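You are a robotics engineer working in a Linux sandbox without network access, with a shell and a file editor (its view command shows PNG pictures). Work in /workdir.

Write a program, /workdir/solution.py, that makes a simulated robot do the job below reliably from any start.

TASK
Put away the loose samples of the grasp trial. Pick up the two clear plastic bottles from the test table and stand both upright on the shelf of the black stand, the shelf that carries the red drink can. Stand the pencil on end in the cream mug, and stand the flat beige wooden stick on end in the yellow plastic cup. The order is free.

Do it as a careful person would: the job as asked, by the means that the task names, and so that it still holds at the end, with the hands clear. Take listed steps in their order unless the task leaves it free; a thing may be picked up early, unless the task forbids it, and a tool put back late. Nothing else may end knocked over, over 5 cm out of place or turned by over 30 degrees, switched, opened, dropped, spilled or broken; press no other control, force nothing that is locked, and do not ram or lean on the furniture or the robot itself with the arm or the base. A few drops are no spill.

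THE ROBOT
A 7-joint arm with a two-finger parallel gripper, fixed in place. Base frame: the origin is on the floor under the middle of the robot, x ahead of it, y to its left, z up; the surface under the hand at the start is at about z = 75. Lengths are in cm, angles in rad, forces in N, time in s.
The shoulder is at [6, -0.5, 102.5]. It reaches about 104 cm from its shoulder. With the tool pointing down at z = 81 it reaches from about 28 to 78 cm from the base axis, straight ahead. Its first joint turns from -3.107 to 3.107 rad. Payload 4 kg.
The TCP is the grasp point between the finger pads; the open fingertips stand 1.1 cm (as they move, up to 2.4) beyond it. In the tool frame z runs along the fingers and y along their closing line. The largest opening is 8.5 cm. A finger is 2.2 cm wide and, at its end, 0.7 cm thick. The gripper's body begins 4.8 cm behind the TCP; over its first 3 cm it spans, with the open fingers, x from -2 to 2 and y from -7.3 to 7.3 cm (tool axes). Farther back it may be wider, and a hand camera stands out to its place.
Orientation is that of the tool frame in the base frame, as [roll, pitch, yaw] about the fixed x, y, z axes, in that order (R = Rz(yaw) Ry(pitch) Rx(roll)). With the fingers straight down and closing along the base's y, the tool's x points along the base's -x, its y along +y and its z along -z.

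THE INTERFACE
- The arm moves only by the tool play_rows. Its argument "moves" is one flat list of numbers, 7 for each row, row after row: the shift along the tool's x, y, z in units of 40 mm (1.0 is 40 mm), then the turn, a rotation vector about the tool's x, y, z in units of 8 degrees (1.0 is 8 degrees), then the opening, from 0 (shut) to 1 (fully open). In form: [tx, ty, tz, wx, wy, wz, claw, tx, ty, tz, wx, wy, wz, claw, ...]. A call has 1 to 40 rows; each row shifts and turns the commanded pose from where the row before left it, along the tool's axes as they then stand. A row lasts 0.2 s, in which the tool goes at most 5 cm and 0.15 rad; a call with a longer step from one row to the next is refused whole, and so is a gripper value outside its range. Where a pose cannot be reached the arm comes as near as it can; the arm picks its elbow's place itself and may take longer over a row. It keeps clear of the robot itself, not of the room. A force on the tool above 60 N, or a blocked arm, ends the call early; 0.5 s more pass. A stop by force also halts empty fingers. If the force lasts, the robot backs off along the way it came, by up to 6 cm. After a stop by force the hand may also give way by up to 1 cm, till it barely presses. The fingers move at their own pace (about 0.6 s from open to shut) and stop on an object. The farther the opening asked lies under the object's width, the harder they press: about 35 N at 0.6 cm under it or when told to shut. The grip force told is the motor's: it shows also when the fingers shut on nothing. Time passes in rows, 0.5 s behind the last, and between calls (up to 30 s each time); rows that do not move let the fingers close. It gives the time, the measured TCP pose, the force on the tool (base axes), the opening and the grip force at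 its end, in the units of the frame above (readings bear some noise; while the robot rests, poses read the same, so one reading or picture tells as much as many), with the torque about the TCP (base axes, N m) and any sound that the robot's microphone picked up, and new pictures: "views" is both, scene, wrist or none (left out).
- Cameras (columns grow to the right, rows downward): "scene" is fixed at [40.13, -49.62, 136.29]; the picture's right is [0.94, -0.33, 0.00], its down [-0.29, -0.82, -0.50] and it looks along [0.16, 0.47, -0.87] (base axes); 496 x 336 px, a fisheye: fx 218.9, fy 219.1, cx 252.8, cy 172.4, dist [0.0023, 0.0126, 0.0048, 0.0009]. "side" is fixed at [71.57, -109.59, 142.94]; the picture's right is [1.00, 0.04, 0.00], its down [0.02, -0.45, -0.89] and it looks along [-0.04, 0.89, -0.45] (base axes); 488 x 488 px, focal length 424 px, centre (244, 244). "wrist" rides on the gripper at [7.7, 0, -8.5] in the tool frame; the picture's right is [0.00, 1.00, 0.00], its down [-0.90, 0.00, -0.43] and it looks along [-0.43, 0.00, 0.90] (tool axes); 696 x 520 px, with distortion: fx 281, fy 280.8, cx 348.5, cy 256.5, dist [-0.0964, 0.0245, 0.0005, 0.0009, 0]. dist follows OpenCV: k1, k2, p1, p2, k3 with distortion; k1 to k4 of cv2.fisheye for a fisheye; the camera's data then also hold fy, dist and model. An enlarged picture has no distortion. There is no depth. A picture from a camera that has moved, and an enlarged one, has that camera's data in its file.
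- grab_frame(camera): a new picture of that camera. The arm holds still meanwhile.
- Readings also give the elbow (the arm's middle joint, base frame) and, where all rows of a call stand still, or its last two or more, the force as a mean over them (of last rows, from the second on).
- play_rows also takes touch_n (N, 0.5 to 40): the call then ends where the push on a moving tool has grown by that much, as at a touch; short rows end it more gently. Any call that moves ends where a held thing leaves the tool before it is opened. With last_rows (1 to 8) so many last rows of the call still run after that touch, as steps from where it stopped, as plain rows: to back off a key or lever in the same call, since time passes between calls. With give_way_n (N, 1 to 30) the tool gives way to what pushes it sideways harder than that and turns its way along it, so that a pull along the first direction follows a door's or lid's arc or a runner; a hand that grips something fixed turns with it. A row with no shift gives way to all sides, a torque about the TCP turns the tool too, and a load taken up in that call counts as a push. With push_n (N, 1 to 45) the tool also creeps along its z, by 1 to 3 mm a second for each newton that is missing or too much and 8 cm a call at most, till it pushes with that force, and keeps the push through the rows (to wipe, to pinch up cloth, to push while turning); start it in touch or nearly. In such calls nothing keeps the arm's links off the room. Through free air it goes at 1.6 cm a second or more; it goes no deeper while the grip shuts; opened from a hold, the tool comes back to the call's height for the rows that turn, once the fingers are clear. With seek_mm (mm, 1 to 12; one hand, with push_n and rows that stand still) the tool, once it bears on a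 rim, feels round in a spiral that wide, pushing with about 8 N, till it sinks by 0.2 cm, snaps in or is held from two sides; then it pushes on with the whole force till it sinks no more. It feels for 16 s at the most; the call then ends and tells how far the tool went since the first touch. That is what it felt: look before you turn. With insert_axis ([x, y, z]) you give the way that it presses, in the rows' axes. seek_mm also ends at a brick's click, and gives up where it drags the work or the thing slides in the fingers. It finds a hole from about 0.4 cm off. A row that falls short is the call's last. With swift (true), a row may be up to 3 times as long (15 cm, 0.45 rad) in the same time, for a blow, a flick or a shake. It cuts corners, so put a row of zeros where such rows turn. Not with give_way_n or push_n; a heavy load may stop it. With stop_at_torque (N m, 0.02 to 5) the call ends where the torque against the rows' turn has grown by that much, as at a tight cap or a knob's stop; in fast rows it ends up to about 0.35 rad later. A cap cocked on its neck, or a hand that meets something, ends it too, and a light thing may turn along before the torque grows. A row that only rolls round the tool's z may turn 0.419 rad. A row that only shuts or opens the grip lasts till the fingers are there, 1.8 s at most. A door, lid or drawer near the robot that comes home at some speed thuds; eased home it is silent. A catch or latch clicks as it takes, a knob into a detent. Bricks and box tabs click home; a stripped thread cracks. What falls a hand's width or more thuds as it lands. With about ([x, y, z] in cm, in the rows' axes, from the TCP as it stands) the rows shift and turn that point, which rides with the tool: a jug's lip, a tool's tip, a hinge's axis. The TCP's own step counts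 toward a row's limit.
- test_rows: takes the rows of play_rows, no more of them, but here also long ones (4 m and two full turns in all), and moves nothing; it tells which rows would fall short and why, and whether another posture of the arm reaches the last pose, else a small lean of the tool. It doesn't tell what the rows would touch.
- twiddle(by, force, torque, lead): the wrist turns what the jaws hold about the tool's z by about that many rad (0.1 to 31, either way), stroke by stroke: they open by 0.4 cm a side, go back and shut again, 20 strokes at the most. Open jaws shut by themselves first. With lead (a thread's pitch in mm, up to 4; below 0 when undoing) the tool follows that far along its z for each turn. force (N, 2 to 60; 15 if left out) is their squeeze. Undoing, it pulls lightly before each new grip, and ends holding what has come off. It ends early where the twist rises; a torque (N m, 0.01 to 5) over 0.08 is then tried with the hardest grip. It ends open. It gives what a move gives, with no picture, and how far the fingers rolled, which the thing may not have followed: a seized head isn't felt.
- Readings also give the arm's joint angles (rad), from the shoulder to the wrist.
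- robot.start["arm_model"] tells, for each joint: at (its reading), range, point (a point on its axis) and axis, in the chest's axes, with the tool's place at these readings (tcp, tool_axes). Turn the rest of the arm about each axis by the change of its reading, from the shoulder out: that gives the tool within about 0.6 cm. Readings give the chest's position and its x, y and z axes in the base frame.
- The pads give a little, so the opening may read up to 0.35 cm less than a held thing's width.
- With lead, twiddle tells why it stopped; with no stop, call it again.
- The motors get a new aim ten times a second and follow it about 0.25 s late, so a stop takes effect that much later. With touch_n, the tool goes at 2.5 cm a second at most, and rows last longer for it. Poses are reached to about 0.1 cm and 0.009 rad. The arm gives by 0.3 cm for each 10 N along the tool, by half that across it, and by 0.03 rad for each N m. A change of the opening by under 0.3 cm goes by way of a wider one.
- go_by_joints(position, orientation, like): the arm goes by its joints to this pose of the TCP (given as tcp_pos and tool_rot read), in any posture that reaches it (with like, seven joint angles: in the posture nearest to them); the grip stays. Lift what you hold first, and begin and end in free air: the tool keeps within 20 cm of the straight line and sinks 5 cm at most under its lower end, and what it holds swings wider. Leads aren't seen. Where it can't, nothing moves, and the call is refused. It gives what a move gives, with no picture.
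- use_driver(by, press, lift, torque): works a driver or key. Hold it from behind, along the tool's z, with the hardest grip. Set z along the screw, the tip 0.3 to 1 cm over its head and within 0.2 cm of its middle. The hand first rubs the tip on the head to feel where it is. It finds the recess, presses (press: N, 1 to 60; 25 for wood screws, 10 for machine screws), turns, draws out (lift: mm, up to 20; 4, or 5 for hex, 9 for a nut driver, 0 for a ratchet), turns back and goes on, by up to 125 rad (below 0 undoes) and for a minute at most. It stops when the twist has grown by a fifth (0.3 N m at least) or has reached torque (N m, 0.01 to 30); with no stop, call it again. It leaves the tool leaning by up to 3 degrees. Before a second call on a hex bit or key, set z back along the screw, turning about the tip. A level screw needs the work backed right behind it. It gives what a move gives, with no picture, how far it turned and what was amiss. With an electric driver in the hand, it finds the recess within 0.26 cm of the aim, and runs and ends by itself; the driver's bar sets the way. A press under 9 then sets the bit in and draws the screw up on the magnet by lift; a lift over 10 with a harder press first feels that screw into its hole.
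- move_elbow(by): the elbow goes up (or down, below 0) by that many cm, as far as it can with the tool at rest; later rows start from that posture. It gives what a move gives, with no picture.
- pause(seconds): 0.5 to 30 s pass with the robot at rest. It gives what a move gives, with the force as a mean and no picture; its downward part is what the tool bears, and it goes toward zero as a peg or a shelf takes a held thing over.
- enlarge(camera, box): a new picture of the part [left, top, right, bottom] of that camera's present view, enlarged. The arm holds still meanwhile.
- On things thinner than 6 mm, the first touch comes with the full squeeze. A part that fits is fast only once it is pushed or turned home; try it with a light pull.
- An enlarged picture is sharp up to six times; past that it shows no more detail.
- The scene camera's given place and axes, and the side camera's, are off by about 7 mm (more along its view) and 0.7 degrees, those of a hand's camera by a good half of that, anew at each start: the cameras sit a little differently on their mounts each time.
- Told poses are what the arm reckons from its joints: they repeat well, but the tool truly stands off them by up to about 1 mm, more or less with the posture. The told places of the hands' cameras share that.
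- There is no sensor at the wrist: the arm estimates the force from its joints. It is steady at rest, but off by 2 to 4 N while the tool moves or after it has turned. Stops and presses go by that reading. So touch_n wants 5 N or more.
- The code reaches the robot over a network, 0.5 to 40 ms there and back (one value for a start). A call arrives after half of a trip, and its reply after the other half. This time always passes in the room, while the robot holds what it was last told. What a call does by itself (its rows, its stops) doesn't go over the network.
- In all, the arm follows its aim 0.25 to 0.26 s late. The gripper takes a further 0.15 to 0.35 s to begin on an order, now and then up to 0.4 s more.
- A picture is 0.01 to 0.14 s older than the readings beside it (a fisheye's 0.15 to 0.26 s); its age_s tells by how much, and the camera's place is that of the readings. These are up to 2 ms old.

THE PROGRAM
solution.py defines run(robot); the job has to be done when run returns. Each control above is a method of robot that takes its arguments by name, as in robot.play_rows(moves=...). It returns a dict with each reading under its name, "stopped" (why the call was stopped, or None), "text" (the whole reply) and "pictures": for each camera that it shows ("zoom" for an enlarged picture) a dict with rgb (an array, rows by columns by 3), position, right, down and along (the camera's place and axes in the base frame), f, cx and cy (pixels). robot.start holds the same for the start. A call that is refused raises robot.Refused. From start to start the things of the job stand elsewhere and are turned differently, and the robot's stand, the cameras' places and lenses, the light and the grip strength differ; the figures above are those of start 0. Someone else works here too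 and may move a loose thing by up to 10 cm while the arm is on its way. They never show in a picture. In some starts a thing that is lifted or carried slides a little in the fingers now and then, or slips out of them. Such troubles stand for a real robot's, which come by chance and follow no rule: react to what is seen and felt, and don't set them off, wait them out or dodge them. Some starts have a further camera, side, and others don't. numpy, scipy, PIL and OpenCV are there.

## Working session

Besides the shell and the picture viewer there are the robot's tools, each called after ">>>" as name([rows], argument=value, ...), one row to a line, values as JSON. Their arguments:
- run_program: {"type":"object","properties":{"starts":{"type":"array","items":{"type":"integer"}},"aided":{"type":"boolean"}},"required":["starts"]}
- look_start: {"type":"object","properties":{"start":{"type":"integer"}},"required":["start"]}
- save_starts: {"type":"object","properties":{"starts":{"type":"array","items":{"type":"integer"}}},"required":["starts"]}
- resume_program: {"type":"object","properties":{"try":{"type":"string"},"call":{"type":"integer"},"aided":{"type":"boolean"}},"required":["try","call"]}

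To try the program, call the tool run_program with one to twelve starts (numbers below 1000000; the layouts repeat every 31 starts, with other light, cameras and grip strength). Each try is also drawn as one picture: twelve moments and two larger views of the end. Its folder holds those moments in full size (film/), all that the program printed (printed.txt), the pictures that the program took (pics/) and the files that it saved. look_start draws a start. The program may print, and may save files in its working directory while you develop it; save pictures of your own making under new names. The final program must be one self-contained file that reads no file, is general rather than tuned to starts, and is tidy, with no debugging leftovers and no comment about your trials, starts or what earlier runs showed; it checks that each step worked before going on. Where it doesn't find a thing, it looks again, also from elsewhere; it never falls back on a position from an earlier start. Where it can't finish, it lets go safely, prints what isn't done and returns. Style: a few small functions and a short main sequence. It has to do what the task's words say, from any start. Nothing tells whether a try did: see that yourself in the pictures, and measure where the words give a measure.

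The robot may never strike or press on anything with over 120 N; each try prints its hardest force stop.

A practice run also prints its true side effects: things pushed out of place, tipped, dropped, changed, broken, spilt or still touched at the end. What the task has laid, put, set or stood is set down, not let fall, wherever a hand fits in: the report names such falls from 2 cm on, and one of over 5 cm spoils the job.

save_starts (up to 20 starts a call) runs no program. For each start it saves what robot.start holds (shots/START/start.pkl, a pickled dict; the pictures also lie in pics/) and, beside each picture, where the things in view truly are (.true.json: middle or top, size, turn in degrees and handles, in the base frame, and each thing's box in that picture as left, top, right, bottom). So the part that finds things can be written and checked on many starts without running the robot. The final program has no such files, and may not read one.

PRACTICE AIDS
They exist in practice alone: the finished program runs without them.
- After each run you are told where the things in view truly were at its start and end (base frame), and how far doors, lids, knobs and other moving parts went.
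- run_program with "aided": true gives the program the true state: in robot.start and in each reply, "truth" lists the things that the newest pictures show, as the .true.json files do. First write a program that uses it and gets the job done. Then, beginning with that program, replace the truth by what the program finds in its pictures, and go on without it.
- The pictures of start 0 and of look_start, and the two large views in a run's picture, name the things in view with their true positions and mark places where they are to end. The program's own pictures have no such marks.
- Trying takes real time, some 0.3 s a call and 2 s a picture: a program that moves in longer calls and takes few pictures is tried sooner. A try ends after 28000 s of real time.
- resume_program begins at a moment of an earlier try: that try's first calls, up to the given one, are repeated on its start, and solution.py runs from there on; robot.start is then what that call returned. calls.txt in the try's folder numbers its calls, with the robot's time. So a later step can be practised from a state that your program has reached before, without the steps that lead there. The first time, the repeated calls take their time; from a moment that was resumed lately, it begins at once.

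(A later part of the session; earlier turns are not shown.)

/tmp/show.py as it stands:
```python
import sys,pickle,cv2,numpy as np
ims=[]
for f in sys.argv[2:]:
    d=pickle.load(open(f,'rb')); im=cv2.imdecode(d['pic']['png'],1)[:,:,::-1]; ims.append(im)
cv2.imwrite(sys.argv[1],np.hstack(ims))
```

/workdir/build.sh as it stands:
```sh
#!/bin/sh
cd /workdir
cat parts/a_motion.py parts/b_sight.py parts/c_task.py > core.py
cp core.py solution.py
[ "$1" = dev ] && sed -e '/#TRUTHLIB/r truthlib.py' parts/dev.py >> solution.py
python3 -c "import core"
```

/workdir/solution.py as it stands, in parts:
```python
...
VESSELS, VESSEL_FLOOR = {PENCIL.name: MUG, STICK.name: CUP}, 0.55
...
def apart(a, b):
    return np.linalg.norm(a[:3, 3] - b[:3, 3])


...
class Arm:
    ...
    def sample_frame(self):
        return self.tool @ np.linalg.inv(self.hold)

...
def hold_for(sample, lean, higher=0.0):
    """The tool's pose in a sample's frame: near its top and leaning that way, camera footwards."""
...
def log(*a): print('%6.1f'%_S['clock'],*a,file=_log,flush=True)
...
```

>>> resume_program(try="016_start89", call=223, aided=true)

```text
start 89: the program ran to its end; ended at 652 s after 99 calls; force stops 0; side effects: none; picture: runs/019_start89/film.png
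truly, at the start (base frame, cm): water bottle middle [69.4, -39.9, 78.1], turned -121.0 degrees; black stand shelf top [96.8, 9.8, 100.6], turned -90.0 degrees; water bottle middle [83.1, -24.7, 78.1], turned -21.0 degrees; pencil middle [37.0, 1.0, 75.5], turned 123.0 degrees; mug middle [48.4, 21.2, 79.7], turned 43.0 degrees; black stand middle [96.7, 7.5, 95.7], turned -90.0 degrees; wooden spacer middle [22.9, -23.0, 75.9], turned 78.0 degrees; plastic cup middle [50.6, 5.6, 80.0], turned -178.0 degrees
truly, at the end (base frame, cm): water bottle middle [95.0, 0.0, 110.7], turned 145.0 degrees; black stand shelf top [96.8, 9.8, 100.6], turned -90.0 degrees; water bottle middle [81.2, -0.3, 110.7], turned 85.0 degrees; pencil middle [48.0, 19.0, 82.2], turned 132.0 degrees; mug middle [48.4, 21.2, 79.7], turned 43.0 degrees; black stand middle [96.7, 7.5, 95.7], turned -90.0 degrees; wooden spacer middle [50.6, 5.3, 82.7], turned -86.0 degrees; plastic cup middle [50.6, 5.6, 80.0], turned -178.0 degrees; earth lead middle [65.9, -27.6, 75.3]; test plug middle [64.0, -33.8, 75.5], turned -128.0 degrees; gripper cable middle [68.8, -21.5, 75.8]; serial cable middle [72.3, -18.7, 76.7]; switch lead middle [69.0, -15.4, 75.4]; test plug middle [63.7, -41.3, 75.5], turned 100.0 degrees; bottle cap middle [81.2, -0.3, 120.6], turned 85.0 degrees; jumper lead middle [65.6, -46.4, 75.2]
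truly, parts that move: turntable run button slides from 0 (shut) to 2 (open) mm: -0 at the start, -0 to -0 on the way, -0 at the end
All samples are put away.
```

```bash
cd /workdir && grep -v -E "stands_in|SURVEY" runs/019_start89/log.txt | cut -c1-130; ./build.sh dev; cat >> solution.py <<'E'
_gh=good_holds; _k=[0]
def good_holds(scene,sample):
    if any(apart(scene.attempted[-1],f)<4 for f in _laid): return _gh(scene,sample)
    return [(hold_for(sample,10),np.inf)]
_laid=[]; _la=lay_aside
def lay_aside(scene):
    _la(scene); _laid.append(scene.arm.sample_frame()); log('LAID',_laid[-1][:3,3],_laid[-1][:3,2])
def makeshift_holds(sample):
    _k[0]+=1; want=(-20,56)[(_k[0]+int(_S['arm'].robot.start['truth'][0]['centre'][1]<-37))%2]
    heights = (1.4, 0, -2, -4) if sample.name in VESSELS else (0,)
    return [(hold_for(sample, lean, higher), abs(lean - want) + 5*abs(higher+4)) for lean in (-20, -12, -4, 8, 20, 32, 44, 56) for higher in heights]
E
```

```text
 538.6 fit pick_up v15 stick 0.92 d [ 0.   -0.09  0.04] 0.1 err [ 0.16  0.04 -0.2 ] ang 0.1
 546.4 INHAND stick [ 4.36 -0.06  3.76] 90
 546.4 shut 1.81 [44.22  1.53 77.67] [ 0.07  0.42 -0.91]
 546.4 fit check_grasp v16 stick 0.96 d [ 0.   -0.15 -0.07] 0.7 err [ 0.09 -0.06  0.  ] ang 0.2
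 549.4 fit check_hold v17 stick 0.71 d [ 0.    0.06 -1.63] 0.0 err [0.47 1.63 0.01] ang 85.1
 560.9 fit check_hold v18 stick 0.97 d [ 0.   -0.03  0.3 ] 0.0 err [-0.06  0.02  0.28] ang 19.9
 560.9 fit relocate v18 cup 0.95 d [-0.03 -0.08  0.  ] 0.0 err [0.04 0.03 0.  ] ang 0.0
 563.6 fit check_hold v19 stick 0.99 d [ 0.   -0.07  0.56] 0.0 err [0.02 0.04 0.51] ang 0.7
 573.0 STOP play_rows stopped in row 16: the force on the tool changed b None [50.16, 3.89, 88.28]
 573.0 fit set_down v20 cup 0.84 d [0.16 0.05 0.  ] 0.0 err [0.06 0.2  0.  ] ang 0.0
 652.0 cpu 58
```

>>> run_program(starts=[69,90], aided=true)

```text
start 69: the program ran to its end; ended at 647 s after 331 calls; force stops 0; side effects: none; picture: runs/020_start69/film.png
truly, at the start (base frame, cm): water bottle middle [69.4, -39.9, 78.1], turned -121.0 degrees; black stand shelf top [96.8, 9.8, 100.6], turned -90.0 degrees; water bottle middle [83.1, -24.7, 78.1], turned -21.0 degrees; pencil middle [38.9, -1.1, 75.5], turned 149.0 degrees; mug middle [53.1, 24.8, 79.7], turned -81.0 degrees; black stand middle [96.7, 7.5, 95.7], turned -90.0 degrees; wooden spacer middle [27.1, -14.1, 75.9], turned 53.0 degrees; plastic cup middle [56.6, 4.4, 80.0], turned -87.0 degrees
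truly, at the end (base frame, cm): water bottle middle [94.9, -0.3, 110.7], turned 144.0 degrees; black stand shelf top [96.8, 9.8, 100.6], turned -90.0 degrees; water bottle middle [80.8, -0.4, 110.7], turned 88.0 degrees; pencil middle [54.0, 25.5, 82.4], turned -45.0 degrees; mug middle [53.1, 24.8, 79.7], turned -81.0 degrees; black stand middle [96.7, 7.5, 95.7], turned -90.0 degrees; wooden spacer middle [56.6, 4.4, 82.7], turned 36.0 degrees; plastic cup middle [56.7, 4.4, 80.0], turned -87.0 degrees; bottle cap middle [80.8, -0.4, 120.6], turned 88.0 degrees
truly, parts that move: rail carriage slides from 0 (shut) to 90 (open) mm: 0 at the start, 0 to 0 on the way, 0 at the end
Setback with the bottle: it has to be gripped anew in a better place.
Setback with the bottle: it has to be gripped anew in a better place.
Setback with the pencil: it has to be gripped anew in a better place.
Setback with the stick: it has to be gripped anew in a better place.
All samples are put away.

start 90: the program ran to its end; ended at 662 s after 326 calls; force stops 0; side effects: none; picture: runs/020_start90/film.png
truly, at the start (base frame, cm): water bottle middle [69.4, -34.9, 78.1], turned -121.0 degrees; black stand shelf top [96.8, 14.8, 100.6], turned -90.0 degrees; water bottle middle [83.1, -19.7, 78.1], turned -21.0 degrees; pencil middle [33.7, -7.9, 75.5], turned 64.0 degrees; mug middle [41.6, 27.3, 79.7], turned -159.0 degrees; black stand middle [96.7, 12.5, 95.7], turned -90.0 degrees; wooden spacer middle [43.8, -24.2, 75.9], turned -98.0 degrees; plastic cup middle [63.1, 7.8, 80.0], turned -173.0 degrees
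truly, at the end (base frame, cm): water bottle middle [94.9, 4.6, 110.7], turned 145.0 degrees; black stand shelf top [96.8, 14.8, 100.6], turned -90.0 degrees; water bottle middle [80.8, 4.3, 110.7], turned 87.0 degrees; pencil middle [42.8, 29.3, 82.2], turned -75.0 degrees; mug middle [41.6, 27.3, 79.7], turned -159.0 degrees; black stand middle [96.7, 12.5, 95.7], turned -90.0 degrees; wooden spacer middle [63.1, 7.8, 82.7], turned 149.0 degrees; plastic cup middle [63.1, 7.8, 80.0], turned -173.0 degrees
truly, parts that move: rail carriage slides from 0 (shut) to 90 (open) mm: 0 at the start, 0 to 0 on the way, 0 at the end; remote power button slides from 0 (shut) to 1 (open) mm: -0 at the start, -0 to -0 on the way, -0 at the end
Setback with the bottle: it has to be gripped anew in a better place.
Setback with the bottle: it has to be gripped anew in a better place.
Setback with the pencil: it has to be gripped anew in a better place.
Setback with the stick: it has to be gripped anew in a better place.
All samples are put away.
```

```bash
cd /workdir && for s in 69 90; do grep -E "LAID|shut|fit pick_up|NEWHOLD" runs/020_start$s/log.txt | cut -c1-125; done | head -44; python3 /tmp/show.py /tmp/a.png runs/019_start89/v016* runs/019_start89/v017*; grep SURVEY runs/019_start89/log.txt | cut -c1-260
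```

```text
  76.5 fit pick_up v10 bottle 0.97 d [ 0.    0.01 -0.11] 0.0 err [ 0.7  -0.23  0.  ] ang 0.6
  84.4 shut 3.01 [ 61.46 -34.79  78.78] [-0.06  0.03 -1.  ]
 108.1 LAID [ 31.98 -35.13  77.69] [-0.5  -0.86  0.01]
 155.0 fit pick_up v17 bottle 0.97 d [ 0.   -0.07 -0.26] 0.3 err [ 0.48  0.87 -0.1 ] ang 0.7
 162.8 shut 3.01 [ 27.19 -42.88  78.86] [ 0.02  0.04 -1.  ]
 230.9 fit pick_up v27 bottle 0.79 d [ 0.   -0.1  -0.39] 0.4 err [-0.25 -0.1   0.  ] ang 1.9
 238.5 shut 3.01 [ 79.35 -33.69  78.48] [ 0.67  0.5  -0.55]
 255.1 LAID [ 31.95 -26.93  77.89] [-0.5  -0.87 -0.  ]
 298.3 fit pick_up v34 bottle 0.94 d [ 0.   -0.15 -0.22] 0.7 err [-0.33 -0.19 -0.1 ] ang 0.6
 306.3 shut 3.01 [ 26.36 -34.83  78.79] [ 0.08  0.15 -0.99]
 375.0 fit pick_up v44 pencil 0.92 d [ 0.   -0.05 -0.29] 0.2 err [ 0.39 -0.1  -0.05] ang 0.2
 382.8 shut 0.9 [40.15 -1.7  77.62] [-0.29  0.18 -0.94]
 398.1 LAID [ 31.98 -35.02  75.57] [0.5  0.87 0.  ]
 445.1 fit pick_up v51 pencil 0.92 d [0.   0.03 0.  ] 0.0 err [-0.11 -0.05 -0.05] ang 0.3
 452.7 shut 0.8 [ 34.45 -30.53  77.61] [-0.21 -0.37 -0.91]
 520.3 fit pick_up v63 stick 0.96 d [ 0.   -0.06  0.37] 0.2 err [0.23 0.48 0.  ] ang 0.8
 527.6 shut 2.21 [ 25.98 -15.48  77.53] [ 0.41  0.56 -0.72]
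 542.4 LAID [ 31.98 -35.01  75.96] [-0.87 -0.5   0.  ]
 586.7 fit pick_up v70 stick 0.95 d [0.   0.1  0.18] 0.1 err [0.18 0.27 0.  ] ang 0.0
 594.1 shut 2.21 [ 26.81 -37.89  77.63] [ 0.36  0.21 -0.91]
  80.2 fit pick_up v10 bottle 0.76 d [ 0.   -0.02 -0.68] 0.0 err [ 1.03 -0.67  0.  ] ang 1.0
  88.3 shut 2.99 [ 60.98 -29.54  78.57] [ 0.65 -0.52 -0.55]
 121.0 LAID [ 31.94 -27.02  78.1 ] [-0.5  -0.87 -0.  ]
 166.4 fit pick_up v17 bottle 0.94 d [ 0.   -0.04 -0.14] 0.5 err [0.29 0.63 0.  ] ang 0.0
 174.3 shut 2.99 [ 26.55 -35.18  78.81] [ 0.09  0.15 -0.98]
 244.3 fit pick_up v27 bottle 0.83 d [ 0.    0.13 -0.08] 2.3 err [-0.22 -0.66  0.  ] ang 0.9
 252.3 shut 2.99 [ 79.54 -28.22  78.79] [ 0.1  -0.41 -0.91]
 270.6 LAID [ 31.99 -35.13  77.84] [ 0. -1. -0.]
 313.9 fit pick_up v34 bottle 0.94 d [-0.    0.05 -0.21] 0.2 err [-0.14 -0.51 -0.1 ] ang 0.6
 321.8 shut 2.96 [ 32.16 -44.26  78.74] [ 0.    0.17 -0.99]
 392.2 fit pick_up v44 pencil 0.89 d [0.   0.05 0.48] 0.3 err [ 0.04  0.3  -0.05] ang 0.0
 399.8 shut 0.87 [32.92 -9.07 77.48] [ 0.31  0.63 -0.72]
 413.7 LAID [ 32.06 -26.97  75.5 ] [-0.5  -0.87 -0.  ]
 456.9 fit pick_up v51 pencil 0.91 d [ 0.   -0.01  0.06] 0.2 err [-0.18 -0.11 -0.05] ang 0.5
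 464.2 shut 0.87 [ 29.13 -31.86  77.64] [ 0.28  0.49 -0.82]
 532.9 fit pick_up v63 stick 0.92 d [0.   0.04 0.11] 0.1 err [-0.06  0.1   0.  ] ang 0.4
 540.1 shut 2.2 [ 42.45 -30.87  77.66] [ 0.04  0.34 -0.94]
 553.3 LAID [ 32.03 -34.98  75.93] [-0.5  -0.87  0.  ]
 599.3 fit pick_up v70 stick 0.94 d [0.   0.01 0.11] 0.1 err [0.02 0.1  0.  ] ang 0.1
 606.5 shut 2.2 [ 29.21 -39.82  77.68] [ 0.21  0.37 -0.91]
 482.3 SURVEY v9 9 False 12s stand (array([70.34, -5.17]), np.float64(0.015)) | mug 0.85 [47.1 20.  79.8] cup 0.97 [50.6  5.7 80. ] | loose stick 0.90 [45.   7.  75.9] | shelved bottle 0.87 [ 94.3  -1.  110.8] bottle 0.80 [ 82.1   1.1 110.8] ['mug']
 513.4 SURVEY v14 14 False 17s stand (array([70.34, -5.17]), np.float64(0.015)) | mug 0.85 [47.1 20.  79.8] cup 0.97 [50.6  5.7 80. ] | loose stick 0.93 [45.   7.  75.9] | shelved bottle 0.87 [ 94.3  -1.  110.8] bottle 0.80 [ 82.1   1.1 110.8] ['mug']
 598.1 SURVEY v26 5 False 5s stand (array([70.34, -5.17]), np.float64(0.015)) | mug 0.85 [47.1 19.9 79.8] cup 0.90 [50.7  5.6 80. ] | loose | shelved bottle 0.82 [ 94.1  -0.7 110.8] bottle 0.74 [ 82.2   0.7 110.8] ['mug', 'cup']
 626.0 SURVEY v30 9 False 7s stand (array([70.34, -5.17]), np.float64(0.015)) | mug 0.85 [47.1 19.9 79.8] cup 0.97 [50.6  5.7 80. ] | loose | shelved bottle 0.87 [ 94.4  -0.9 110.8] bottle 0.79 [ 82.1   1.2 110.8] ['mug', 'cup']
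 652.0 SURVEY v35 14 False 12s stand (array([70.34, -5.17]), np.float64(0.015)) | mug 0.85 [46.9 19.9 79.8] cup 0.97 [50.6  5.7 80. ] | loose | shelved bottle 0.87 [ 94.4  -0.9 110.8] bottle 0.79 [ 82.1   1.2 110.8] ['mug', 'cup']
```

View /tmp/a.png

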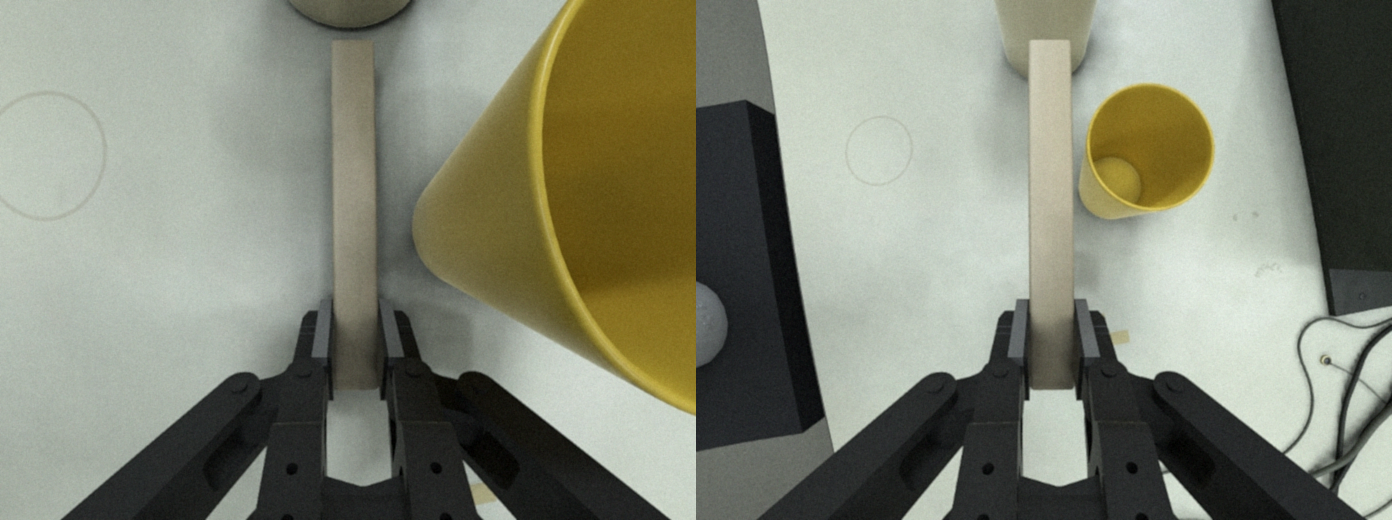

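```bash
cd /workdir && ./build.sh; wc -l solution.py; awk 'length>100{print FNR": "$0}' solution.py; python3 -m pyflakes solution.py 2>&1 | head; sed -n '/^def check_hold/,/^def lay_aside/p' solution.py
```

```text
971 solution.py
python3.13: No module named pyflakes
def check_hold(scene):
    """Take note if the held sample has slid in the fingers; returns the view that shows it."""
    arm, sample, view = scene.arm, scene.arm.sample, scene.look()
    expected, foot = arm.sample_frame(), shift(z=-sample.length / 2)
    frame = by_paint(view, expected) if sample is PENCIL else by_sides(view, sample, expected)
    seen = fit([view], sample, frame, (0, 0.2, 0.5, 0, 0, 0), frame)
    if not arm.holds() or seen.score < LIKELY:
        raise Setback("it does not sit well in the fingers")
    if apart(frame @ foot, expected @ foot) > sample.length / 13:
        arm.hold = np.linalg.inv(frame) @ arm.tool
    return view


def carry(scene):
    """Bring the held sample near its goal, and return the goal as it is seen from there."""
    arm, sample = scene.arm, scene.arm.sample
    check_hold(scene)
    for _ in range(3):
        goals, penalties = scene.goals(sample)
        strokes = [placing_stroke(sample, goal, arm.hold) for goal in goals]
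        best = arm.begin(strokes, scene.obstacles(), penalties)
        view = check_hold(scene)
        if sample.name in VESSELS:
            scene.relocate(VESSELS[sample.name], view)
        goal = scene.goals(sample)[0][best]
        stroke = placing_stroke(sample, goal, arm.hold)
        if apart(goal, goals[best]) < 2 and arm.reaches(stroke, scene.obstacles()):
            return goal
    raise Setback("things keep shifting")


def set_down(scene, goal):
    """Lower the held sample till it is felt to stand, and let go of it."""
    arm, sample = scene.arm, scene.arm.sample
    arm.go(placing_stroke(sample, goal, arm.hold)[1])
    check_hold(scene)
    arm.go(placing_stroke(sample, goal, arm.hold)[1])
    arm.feel(goal @ arm.hold, early=1.8, beyond=1.2)
    if sample.name in VESSELS:
        vessel = scene.landmarks[VESSELS[sample.name].name]
        seen = fit([scene.look()], vessel.thing, vessel.frame)
        if seen.score < LIKELY or apart(seen.frame, vessel.frame) > 2:
            raise Setback(f"it is not inside the {vessel.thing.name}")
    if sample is PENCIL:  # lean it towards the rim, so that it does not fall against it
        foot = goal @ shift(z=-sample.length / 2)
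        arm.go(foot @ turn("y", 13) @ np.linalg.inv(foot) @ arm.tool)
    scene.loose.append(Match(1.0, sample, arm.sample_frame()))
    arm.let_go()
    if sample.name in VESSELS and not scene.is_put_away(sample, [scene.look()]):
        raise Setback("it is not seen standing where it was put")


def lay_aside(scene):
```

>>> run_program(starts=[100,101,102,103,104,105,106,107,108,109,110,111])

```text
start 100: the program ran to its end; ended at 361 s after 181 calls; force stops 0; side effects: none; picture: runs/021_start100/film.png
truly, at the start (base frame, cm): water bottle middle [69.4, -39.9, 78.1], turned -121.0 degrees; black stand shelf top [96.7, 9.8, 100.6], turned -90.0 degrees; water bottle middle [83.1, -24.7, 78.1], turned -21.0 degrees; pencil middle [38.9, -1.1, 75.5], turned 149.0 degrees; mug middle [53.1, 24.8, 79.7], turned -81.0 degrees; black stand middle [96.7, 7.5, 95.7], turned -90.0 degrees; wooden spacer middle [27.1, -14.1, 75.9], turned 54.0 degrees; plastic cup middle [56.6, 4.4, 80.0], turned -87.0 degrees
truly, at the end (base frame, cm): water bottle middle [95.0, 0.5, 110.7], turned 146.0 degrees; black stand shelf top [96.7, 9.8, 100.6], turned -90.0 degrees; water bottle middle [81.3, -0.1, 110.7], turned 74.0 degrees; pencil middle [54.0, 26.0, 82.2], turned 153.0 degrees; mug middle [53.1, 24.8, 79.7], turned -80.0 degrees; black stand middle [96.7, 7.5, 95.7], turned -90.0 degrees; wooden spacer middle [56.8, 4.9, 82.7], turned -110.0 degrees; plastic cup middle [56.6, 4.4, 80.0], turned -87.0 degrees; bottle cap middle [81.3, -0.1, 120.6], turned 74.0 degrees
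All samples are put away.

start 101: the program ran to its end; ended at 376 s after 184 calls; force stops 0; side effects: none; picture: runs/021_start101/film.png
truly, at the start (base frame, cm): water bottle middle [69.4, -39.9, 78.1], turned -121.0 degrees; black stand shelf top [96.8, 9.8, 100.6], turned -90.0 degrees; water bottle middle [83.1, -24.7, 78.1], turned -21.0 degrees; pencil middle [45.2, 17.5, 75.5], turned -41.0 degrees; mug middle [59.6, 22.0, 79.7], turned 125.0 degrees; black stand middle [96.7, 7.5, 95.7], turned -90.0 degrees; wooden spacer middle [39.6, -48.9, 75.9], turned -92.0 degrees; plastic cup middle [64.0, 3.9, 80.0], turned 132.0 degrees
truly, at the end (base frame, cm): water bottle middle [94.8, -0.2, 110.7], turned 145.0 degrees; black stand shelf top [96.8, 9.8, 100.6], turned -90.0 degrees; water bottle middle [80.9, -0.2, 110.7], turned 85.0 degrees; pencil middle [61.0, 21.8, 82.2], turned -110.0 degrees; mug middle [59.6, 22.0, 79.7], turned 125.0 degrees; black stand middle [96.7, 7.5, 95.7], turned -90.0 degrees; wooden spacer middle [63.9, 3.8, 82.7], turned 40.0 degrees; plastic cup middle [64.0, 3.9, 80.0], turned 132.0 degrees; bottle cap middle [80.9, -0.2, 120.6], turned 85.0 degrees
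truly, parts that move: rail carriage slides from 0 (shut) to 90 (open) mm: 0 at the start, 0 to 0 on the way, 0 at the end
All samples are put away.

start 102: the program ran to its end; ended at 366 s after 182 calls; force stops 0; side effects: none; picture: runs/021_start102/film.png
truly, at the start (base frame, cm): water bottle middle [69.4, -39.9, 78.1], turned -121.0 degrees; black stand shelf top [96.8, 9.8, 100.6], turned -90.0 degrees; water bottle middle [83.1, -24.7, 78.1], turned -21.0 degrees; pencil middle [42.7, -15.0, 75.5], turned 111.0 degrees; mug middle [57.5, 27.1, 79.7], turned -47.0 degrees; black stand middle [96.7, 7.5, 95.7], turned -90.0 degrees; wooden spacer middle [40.0, -33.6, 75.9], turned -65.0 degrees; plastic cup middle [51.1, 4.9, 80.0], turned 37.0 degrees
truly, at the end (base frame, cm): water bottle middle [94.8, 0.4, 110.7], turned 145.0 degrees; black stand shelf top [96.8, 9.8, 100.6], turned -90.0 degrees; water bottle middle [80.8, 0.0, 110.7], turned 76.0 degrees; pencil middle [57.7, 28.6, 82.2], turned 171.0 degrees; mug middle [57.5, 27.1, 79.7], turned -47.0 degrees; black stand middle [96.7, 7.5, 95.7], turned -90.0 degrees; wooden spacer middle [51.0, 4.9, 82.7], turned -7.0 degrees; plastic cup middle [51.1, 4.9, 80.0], turned 37.0 degrees; bottle cap middle [80.8, 0.0, 120.6], turned 76.0 degrees
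truly, parts that move: turntable run button slides from 0 (shut) to 2 (open) mm: -0 at the start, -0 to -0 on the way, -0 at the end
All samples are put away.

start 103: the program ran to its end; ended at 367 s after 182 calls; force stops 0; side effects: none; picture: runs/021_start103/film.png
truly, at the start (base frame, cm): water bottle middle [74.4, -39.9, 78.1], turned -121.0 degrees; black stand shelf top [101.8, 9.8, 100.6], turned -90.0 degrees; water bottle middle [88.1, -24.7, 78.1], turned -21.0 degrees; pencil middle [27.8, 7.8, 75.5], turned 106.0 degrees; mug middle [64.4, 18.9, 79.7], turned -99.0 degrees; black stand middle [101.7, 7.5, 95.7], turned -90.0 degrees; wooden spacer middle [46.8, -12.8, 75.9], turned -104.0 degrees; plastic cup middle [61.5, 3.3, 80.0], turned 115.0 degrees
truly, at the end (base frame, cm): water bottle middle [100.2, -0.2, 110.7], turned 135.0 degrees; black stand shelf top [101.8, 9.8, 100.6], turned -90.0 degrees; water bottle middle [86.3, -0.4, 110.7], turned 65.0 degrees; pencil middle [66.0, 20.3, 82.2], turned 166.0 degrees; mug middle [64.4, 18.9, 79.7], turned -99.0 degrees; black stand middle [101.7, 7.5, 95.7], turned -90.0 degrees; wooden spacer middle [61.7, 3.5, 82.7], turned 106.0 degrees; plastic cup middle [61.5, 3.3, 80.0], turned 115.0 degrees
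All samples are put away.

start 104: the program ran to its end; ended at 597 s after 299 calls; force stops 0; side effects: none; picture: runs/021_start104/film.png
truly, at the start (base frame, cm): water bottle middle [69.4, -34.9, 78.1], turned -121.0 degrees; black stand shelf top [96.8, 14.8, 100.6], turned -90.0 degrees; water bottle middle [83.1, -19.7, 78.1], turned -21.0 degrees; pencil middle [31.1, -2.9, 75.5], turned 173.0 degrees; mug middle [33.0, 20.0, 79.7], turned 141.0 degrees; black stand middle [96.7, 12.5, 95.7], turned -90.0 degrees; wooden spacer middle [26.1, -12.2, 75.9], turned 165.0 degrees; plastic cup middle [64.1, 8.4, 80.0], turned 72.0 degrees
truly, at the end (base frame, cm): water bottle middle [95.0, 4.7, 110.7], turned 145.0 degrees; black stand shelf top [96.8, 14.8, 100.6], turned -90.0 degrees; water bottle middle [81.1, 4.6, 110.7], turned 90.0 degrees; pencil middle [33.9, 20.2, 82.2], turned -61.0 degrees; mug middle [33.0, 20.0, 79.7], turned 141.0 degrees; black stand middle [96.7, 12.5, 95.7], turned -90.0 degrees; wooden spacer middle [64.3, 8.3, 82.7], turned 142.0 degrees; plastic cup middle [64.1, 8.4, 80.0], turned 72.0 degrees
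Setback with the pencil: it slipped out of the fingers.
Setback with the pencil: it slipped out of the fingers.
Setback with the pencil: no clear posture of the arm reaches there.
Setback with the stick: the fingers did not shut on it.
All samples are put away.

start 105: the program ran to its end; ended at 471 s after 242 calls; force stops 0; side effects: none; picture: runs/021_start105/film.png
truly, at the start (base frame, cm): water bottle middle [69.4, -39.9, 78.1], turned -121.0 degrees; black stand shelf top [96.8, 9.8, 100.6], turned -90.0 degrees; water bottle middle [83.1, -24.7, 78.1], turned -21.0 degrees; pencil middle [30.4, -7.4, 75.5], turned 104.0 degrees; mug middle [41.2, 25.2, 79.7], turned -119.0 degrees; black stand middle [96.7, 7.5, 95.7], turned -90.0 degrees; wooden spacer middle [40.8, -29.6, 75.9], turned -128.0 degrees; plastic cup middle [62.6, 5.5, 80.0], turned -159.0 degrees
truly, at the end (base frame, cm): water bottle middle [95.2, 0.1, 110.7], turned 146.0 degrees; black stand shelf top [96.8, 9.8, 100.6], turned -90.0 degrees; water bottle middle [81.4, -0.3, 110.7], turned 72.0 degrees; pencil middle [41.1, 29.1, 83.1], turned 114.0 degrees; mug middle [41.2, 25.2, 79.7], turned -119.0 degrees; black stand middle [96.7, 7.5, 95.7], turned -90.0 degrees; wooden spacer middle [63.0, 5.4, 82.7], turned -8.0 degrees; plastic cup middle [62.6, 5.5, 80.0], turned -159.0 degrees; bottle cap middle [81.4, -0.3, 120.6], turned 72.0 degrees
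truly, parts that move: turntable run button slides from 0 (shut) to 2 (open) mm: -0 at the start, -0 to -0 on the way, -0 at the end; rail carriage slides from 0 (shut) to 90 (open) mm: 0 at the start, 0 to 0 on the way, 0 at the end
Setback with the pencil: the arm stopped on its way: the held thing left the tool; the commanded pose is now the measured one.
Setback with the stick: it slipped out of the fingers.
All samples are put away.

start 106: the program ran to its end; ended at 422 s after 212 calls; force stops 0; side effects: none; picture: runs/021_start106/film.png
truly, at the start (base frame, cm): water bottle middle [69.4, -54.9, 78.1], turned -121.0 degrees; black stand shelf top [96.7, -5.2, 100.6], turned -90.0 degrees; water bottle middle [83.1, -39.7, 78.1], turned -21.0 degrees; pencil middle [40.9, -26.5, 75.5], turned 150.0 degrees; mug middle [46.8, 4.9, 79.7], turned -30.0 degrees; black stand middle [96.7, -7.5, 95.7], turned -90.0 degrees; wooden spacer middle [27.3, -48.1, 75.9], turned -36.0 degrees; plastic cup middle [56.2, -11.6, 80.0], turned -13.0 degrees
truly, at the end (base frame, cm): water bottle middle [97.0, -15.7, 110.7], turned 115.0 degrees; black stand shelf top [96.7, -5.2, 100.6], turned -90.0 degrees; water bottle middle [81.1, -15.2, 110.7], turned 60.0 degrees; pencil middle [46.0, 7.1, 82.2], turned -102.0 degrees; mug middle [46.8, 4.9, 79.7], turned -30.0 degrees; black stand middle [96.7, -7.5, 95.7], turned -90.0 degrees; wooden spacer middle [56.2, -11.7, 82.7], turned 72.0 degrees; plastic cup middle [56.2, -11.6, 80.0], turned -13.0 degrees; bottle cap middle [81.1, -15.2, 120.6], turned 60.0 degrees
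truly, parts that move: rail carriage slides from 0 (shut) to 90 (open) mm: 0 at the start, 0 to 0 on the way, 0 at the end
Setback with the stick: the fingers did not shut on it.
All samples are put away.

start 107: the program ran to its end; ended at 370 s after 184 calls; force stops 0; side effects: none; picture: runs/021_start107/film.png
truly, at the start (base frame, cm): water bottle middle [69.4, -34.9, 78.1], turned -121.0 degrees; black stand shelf top [96.7, 14.8, 100.6], turned -90.0 degrees; water bottle middle [83.1, -19.7, 78.1], turned -21.0 degrees; pencil middle [48.7, 15.2, 75.5], turned 53.0 degrees; mug middle [31.0, 13.3, 79.7], turned 6.0 degrees; black stand middle [96.7, 12.5, 95.7], turned -90.0 degrees; wooden spacer middle [29.6, -31.6, 75.9], turned 156.0 degrees; plastic cup middle [62.3, 10.3, 80.0], turned 12.0 degrees
truly, at the end (base frame, cm): water bottle middle [94.8, 5.0, 110.7], turned 146.0 degrees; black stand shelf top [96.7, 14.8, 100.6], turned -90.0 degrees; water bottle middle [80.8, 5.0, 110.7], turned 90.0 degrees; pencil middle [28.1, 14.3, 82.4], turned 134.0 degrees; mug middle [31.0, 13.3, 79.7], turned 6.0 degrees; black stand middle [96.7, 12.5, 95.7], turned -90.0 degrees; wooden spacer middle [62.4, 10.2, 82.7], turned 147.0 degrees; plastic cup middle [62.3, 10.3, 80.0], turned 12.0 degrees
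truly, parts that move: rail carriage slides from 0 (shut) to 90 (open) mm: 0 at the start, 0 to 0 on the way, 0 at the end
All samples are put away.

start 108: the program ran to its end; ended at 417 s after 206 calls; force stops 0; side effects: none; picture: runs/021_start108/film.png
truly, at the start (base frame, cm): water bottle middle [69.4, -34.9, 78.1], turned -121.0 degrees; black stand shelf top [96.8, 14.8, 100.6], turned -90.0 degrees; water bottle middle [83.1, -19.7, 78.1], turned -21.0 degrees; pencil middle [27.8, -11.1, 75.5], turned 41.0 degrees; mug middle [29.0, 19.4, 79.7], turned -51.0 degrees; black stand middle [96.7, 12.5, 95.7], turned -90.0 degrees; wooden spacer middle [37.9, -34.8, 75.9], turned -91.0 degrees; plastic cup middle [55.6, 10.0, 80.0], turned -30.0 degrees
truly, at the end (base frame, cm): water bottle middle [94.7, 4.8, 110.7], turned 145.0 degrees; black stand shelf top [96.8, 14.8, 100.6], turned -90.0 degrees; water bottle middle [80.8, 4.8, 110.7], turned 91.0 degrees; pencil middle [26.8, 21.9, 82.3], turned 135.0 degrees; mug middle [29.0, 19.4, 79.7], turned -51.0 degrees; black stand middle [96.7, 12.5, 95.7], turned -90.0 degrees; wooden spacer middle [55.4, 10.1, 82.7], turned 144.0 degrees; plastic cup middle [55.6, 10.0, 80.0], turned -30.0 degrees
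truly, parts that move: remote power button slides from 0 (shut) to 1 (open) mm: -0 at the start, -0 to -0 on the way, -0 at the end; remote dimmer button slides from 0 (shut) to 1 (open) mm: -0 at the start, -0 to -0 on the way, -0 at the end; rail carriage slides from 0 (shut) to 90 (open) mm: 0 at the start, 0 to 0 on the way, 0 at the end
Setback with the pencil: the fingers did not shut on it.
All samples are put away.

start 109: the program ran to its end; ended at 476 s after 242 calls; force stops 0; side effects: none; picture: runs/021_start109/film.png
truly, at the start (base frame, cm): water bottle middle [69.4, -34.9, 78.1], turned -121.0 degrees; black stand shelf top [96.8, 14.8, 100.6], turned -90.0 degrees; water bottle middle [83.1, -19.7, 78.1], turned -21.0 degrees; pencil middle [25.0, -17.7, 75.4], turned 147.0 degrees; mug middle [39.3, 29.2, 79.7], turned 51.0 degrees; black stand middle [96.7, 12.5, 95.7], turned -90.0 degrees; wooden spacer middle [42.6, -44.0, 75.9], turned -97.0 degrees; plastic cup middle [51.1, 8.1, 80.0], turned -178.0 degrees
truly, at the end (base frame, cm): water bottle middle [95.1, 4.4, 110.7], turned 146.0 degrees; black stand shelf top [96.8, 14.8, 100.6], turned -90.0 degrees; water bottle middle [80.8, 4.5, 110.7], turned 83.0 degrees; pencil middle [39.1, 26.8, 82.2], turned 130.0 degrees; mug middle [39.3, 29.2, 79.7], turned 51.0 degrees; black stand middle [96.7, 12.5, 95.7], turned -90.0 degrees; wooden spacer middle [51.0, 7.9, 82.7], turned -115.0 degrees; plastic cup middle [51.1, 8.1, 80.0], turned -178.0 degrees
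truly, parts that move: rail carriage slides from 0 (shut) to 90 (open) mm: 0 at the start, 0 to 0 on the way, 0 at the end
Setback with the pencil: the arm stopped on its way: the held thing left the tool; the commanded pose is now the measured one.
Setback with the stick: the arm stopped on its way: the held thing left the tool; the commanded pose is now the measured one.
All samples are put away.

start 110: the program ran to its end; ended at 359 s after 183 calls; force stops 0; side effects: none; picture: runs/021_start110/film.png
truly, at the start (base frame, cm): water bottle middle [69.4, -44.9, 78.1], turned -121.0 degrees; black stand shelf top [96.8, 4.8, 100.6], turned -90.0 degrees; water bottle middle [83.1, -29.7, 78.1], turned -21.0 degrees; pencil middle [31.9, -11.7, 75.5], turned 105.0 degrees; mug middle [34.0, 25.1, 79.7], turned -131.0 degrees; black stand middle [96.7, 2.5, 95.7], turned -90.0 degrees; wooden spacer middle [22.7, -18.3, 75.9], turned -95.0 degrees; plastic cup middle [49.4, -1.6, 80.0], turned -170.0 degrees
truly, at the end (base frame, cm): water bottle middle [95.2, -5.3, 110.7], turned 135.0 degrees; black stand shelf top [96.8, 4.8, 100.6], turned -90.0 degrees; water bottle middle [81.1, -5.0, 110.7], turned 70.0 degrees; pencil middle [34.3, 27.5, 82.2], turned -58.0 degrees; mug middle [34.0, 25.1, 79.7], turned -131.0 degrees; black stand middle [96.7, 2.5, 95.7], turned -90.0 degrees; wooden spacer middle [49.3, -1.9, 82.7], turned -102.0 degrees; plastic cup middle [49.4, -1.6, 80.0], turned -170.0 degrees; bottle cap middle [81.1, -5.0, 120.6], turned 70.0 degrees
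truly, parts that move: turntable run button slides from 0 (shut) to 2 (open) mm: -0 at the start, -0 to -0 on the way, -0 at the end
All samples are put away.

start 111: the program ran to its end; ended at 422 s after 210 calls; force stops 0; side effects: none; picture: runs/021_start111/film.png
truly, at the start (base frame, cm): water bottle middle [69.4, -34.9, 78.1], turned -121.0 degrees; black stand shelf top [96.7, 14.8, 100.6], turned -90.0 degrees; water bottle middle [83.1, -19.7, 78.1], turned -21.0 degrees; pencil middle [43.8, 17.7, 75.5], turned 25.0 degrees; mug middle [57.9, 30.6, 79.7], turned 175.0 degrees; black stand middle [96.7, 12.5, 95.7], turned -90.0 degrees; wooden spacer middle [31.5, -20.7, 75.9], turned -50.0 degrees; plastic cup middle [56.5, 8.6, 80.0], turned -88.0 degrees
truly, at the end (base frame, cm): water bottle middle [95.0, 5.2, 110.7], turned 146.0 degrees; black stand shelf top [96.7, 14.8, 100.6], turned -90.0 degrees; water bottle middle [81.1, 4.6, 110.7], turned 90.0 degrees; pencil middle [61.1, 30.5, 82.2], turned 172.0 degrees; mug middle [57.9, 30.6, 79.7], turned 175.0 degrees; black stand middle [96.7, 12.5, 95.7], turned -90.0 degrees; wooden spacer middle [57.2, 7.8, 82.7], turned -53.0 degrees; plastic cup middle [56.5, 8.6, 80.0], turned -88.0 degrees
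truly, parts that move: remote power button slides from 0 (shut) to 1 (open) mm: -0 at the start, -0 to -0 on the way, -0 at the end; turntable run button slides from 0 (shut) to 2 (open) mm: -0 at the start, -0 to -0 on the way, -0 at the end; rail carriage slides from 0 (shut) to 90 (open) mm: 0 at the start, 0 to 0 on the way, 0 at the end
Setback with the stick: the fingers did not shut on it.
All samples are put away.
```

View /workdir/runs/021_start104/film.png

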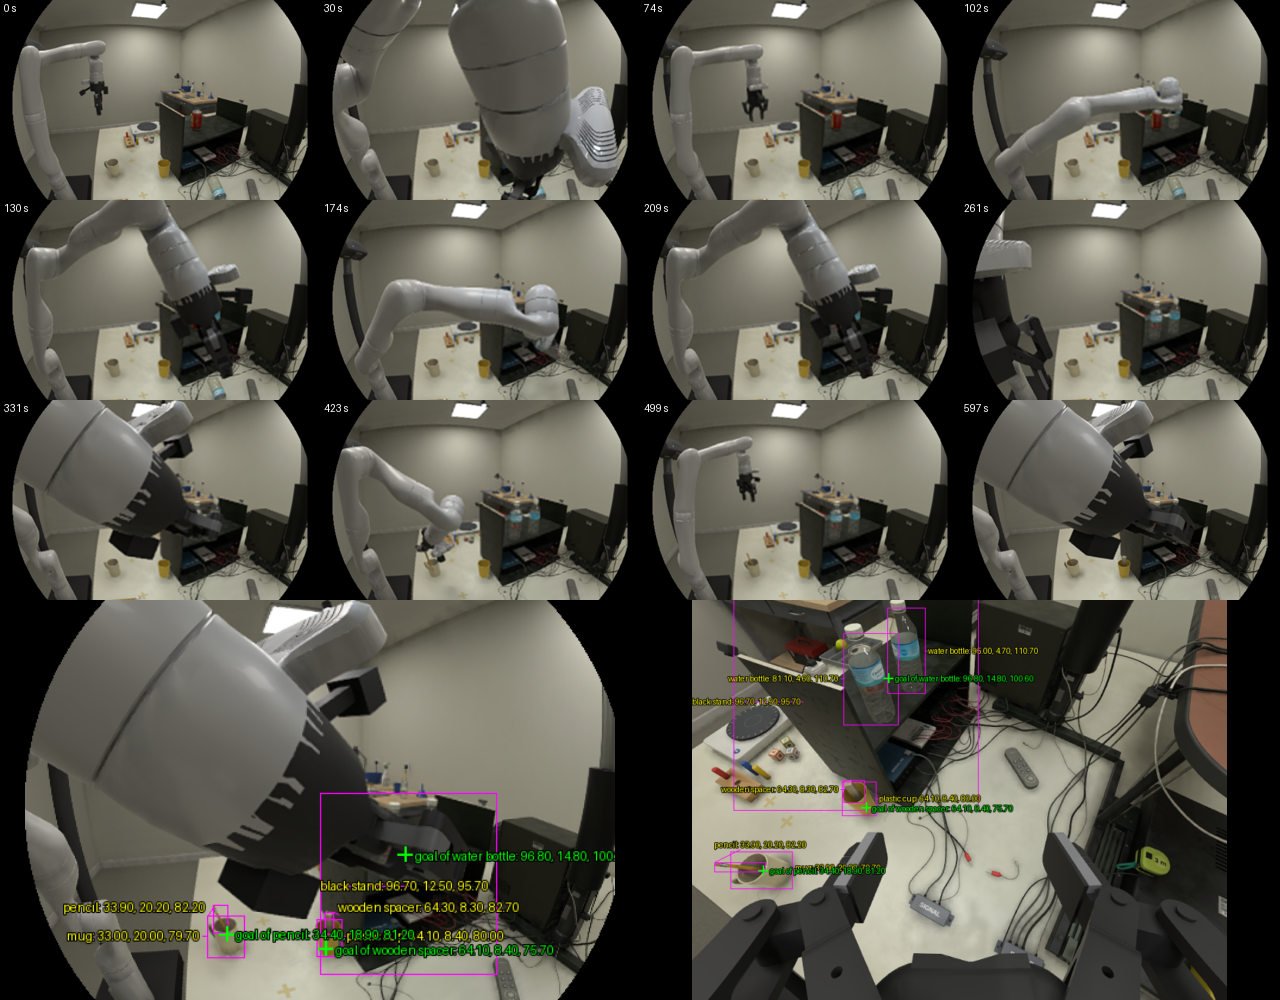

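```bash
cd /workdir && cp solution.py solution_021.py && cp -r parts parts_021 && ls runs/021_start104/film | tr '\n' ' '; ls runs/021_start104/pics | tail -4
```

```text
00_0s.png 01_30s.png 02_74s.png 03_102s.png 04_130s.png 05_174s.png 06_209s.png 07_261s.png 08_331s.png 09_423s.png 10_499s.png 11_597s.png 337_wrist.json
337_wrist.png
339_wrist.json
339_wrist.png
```

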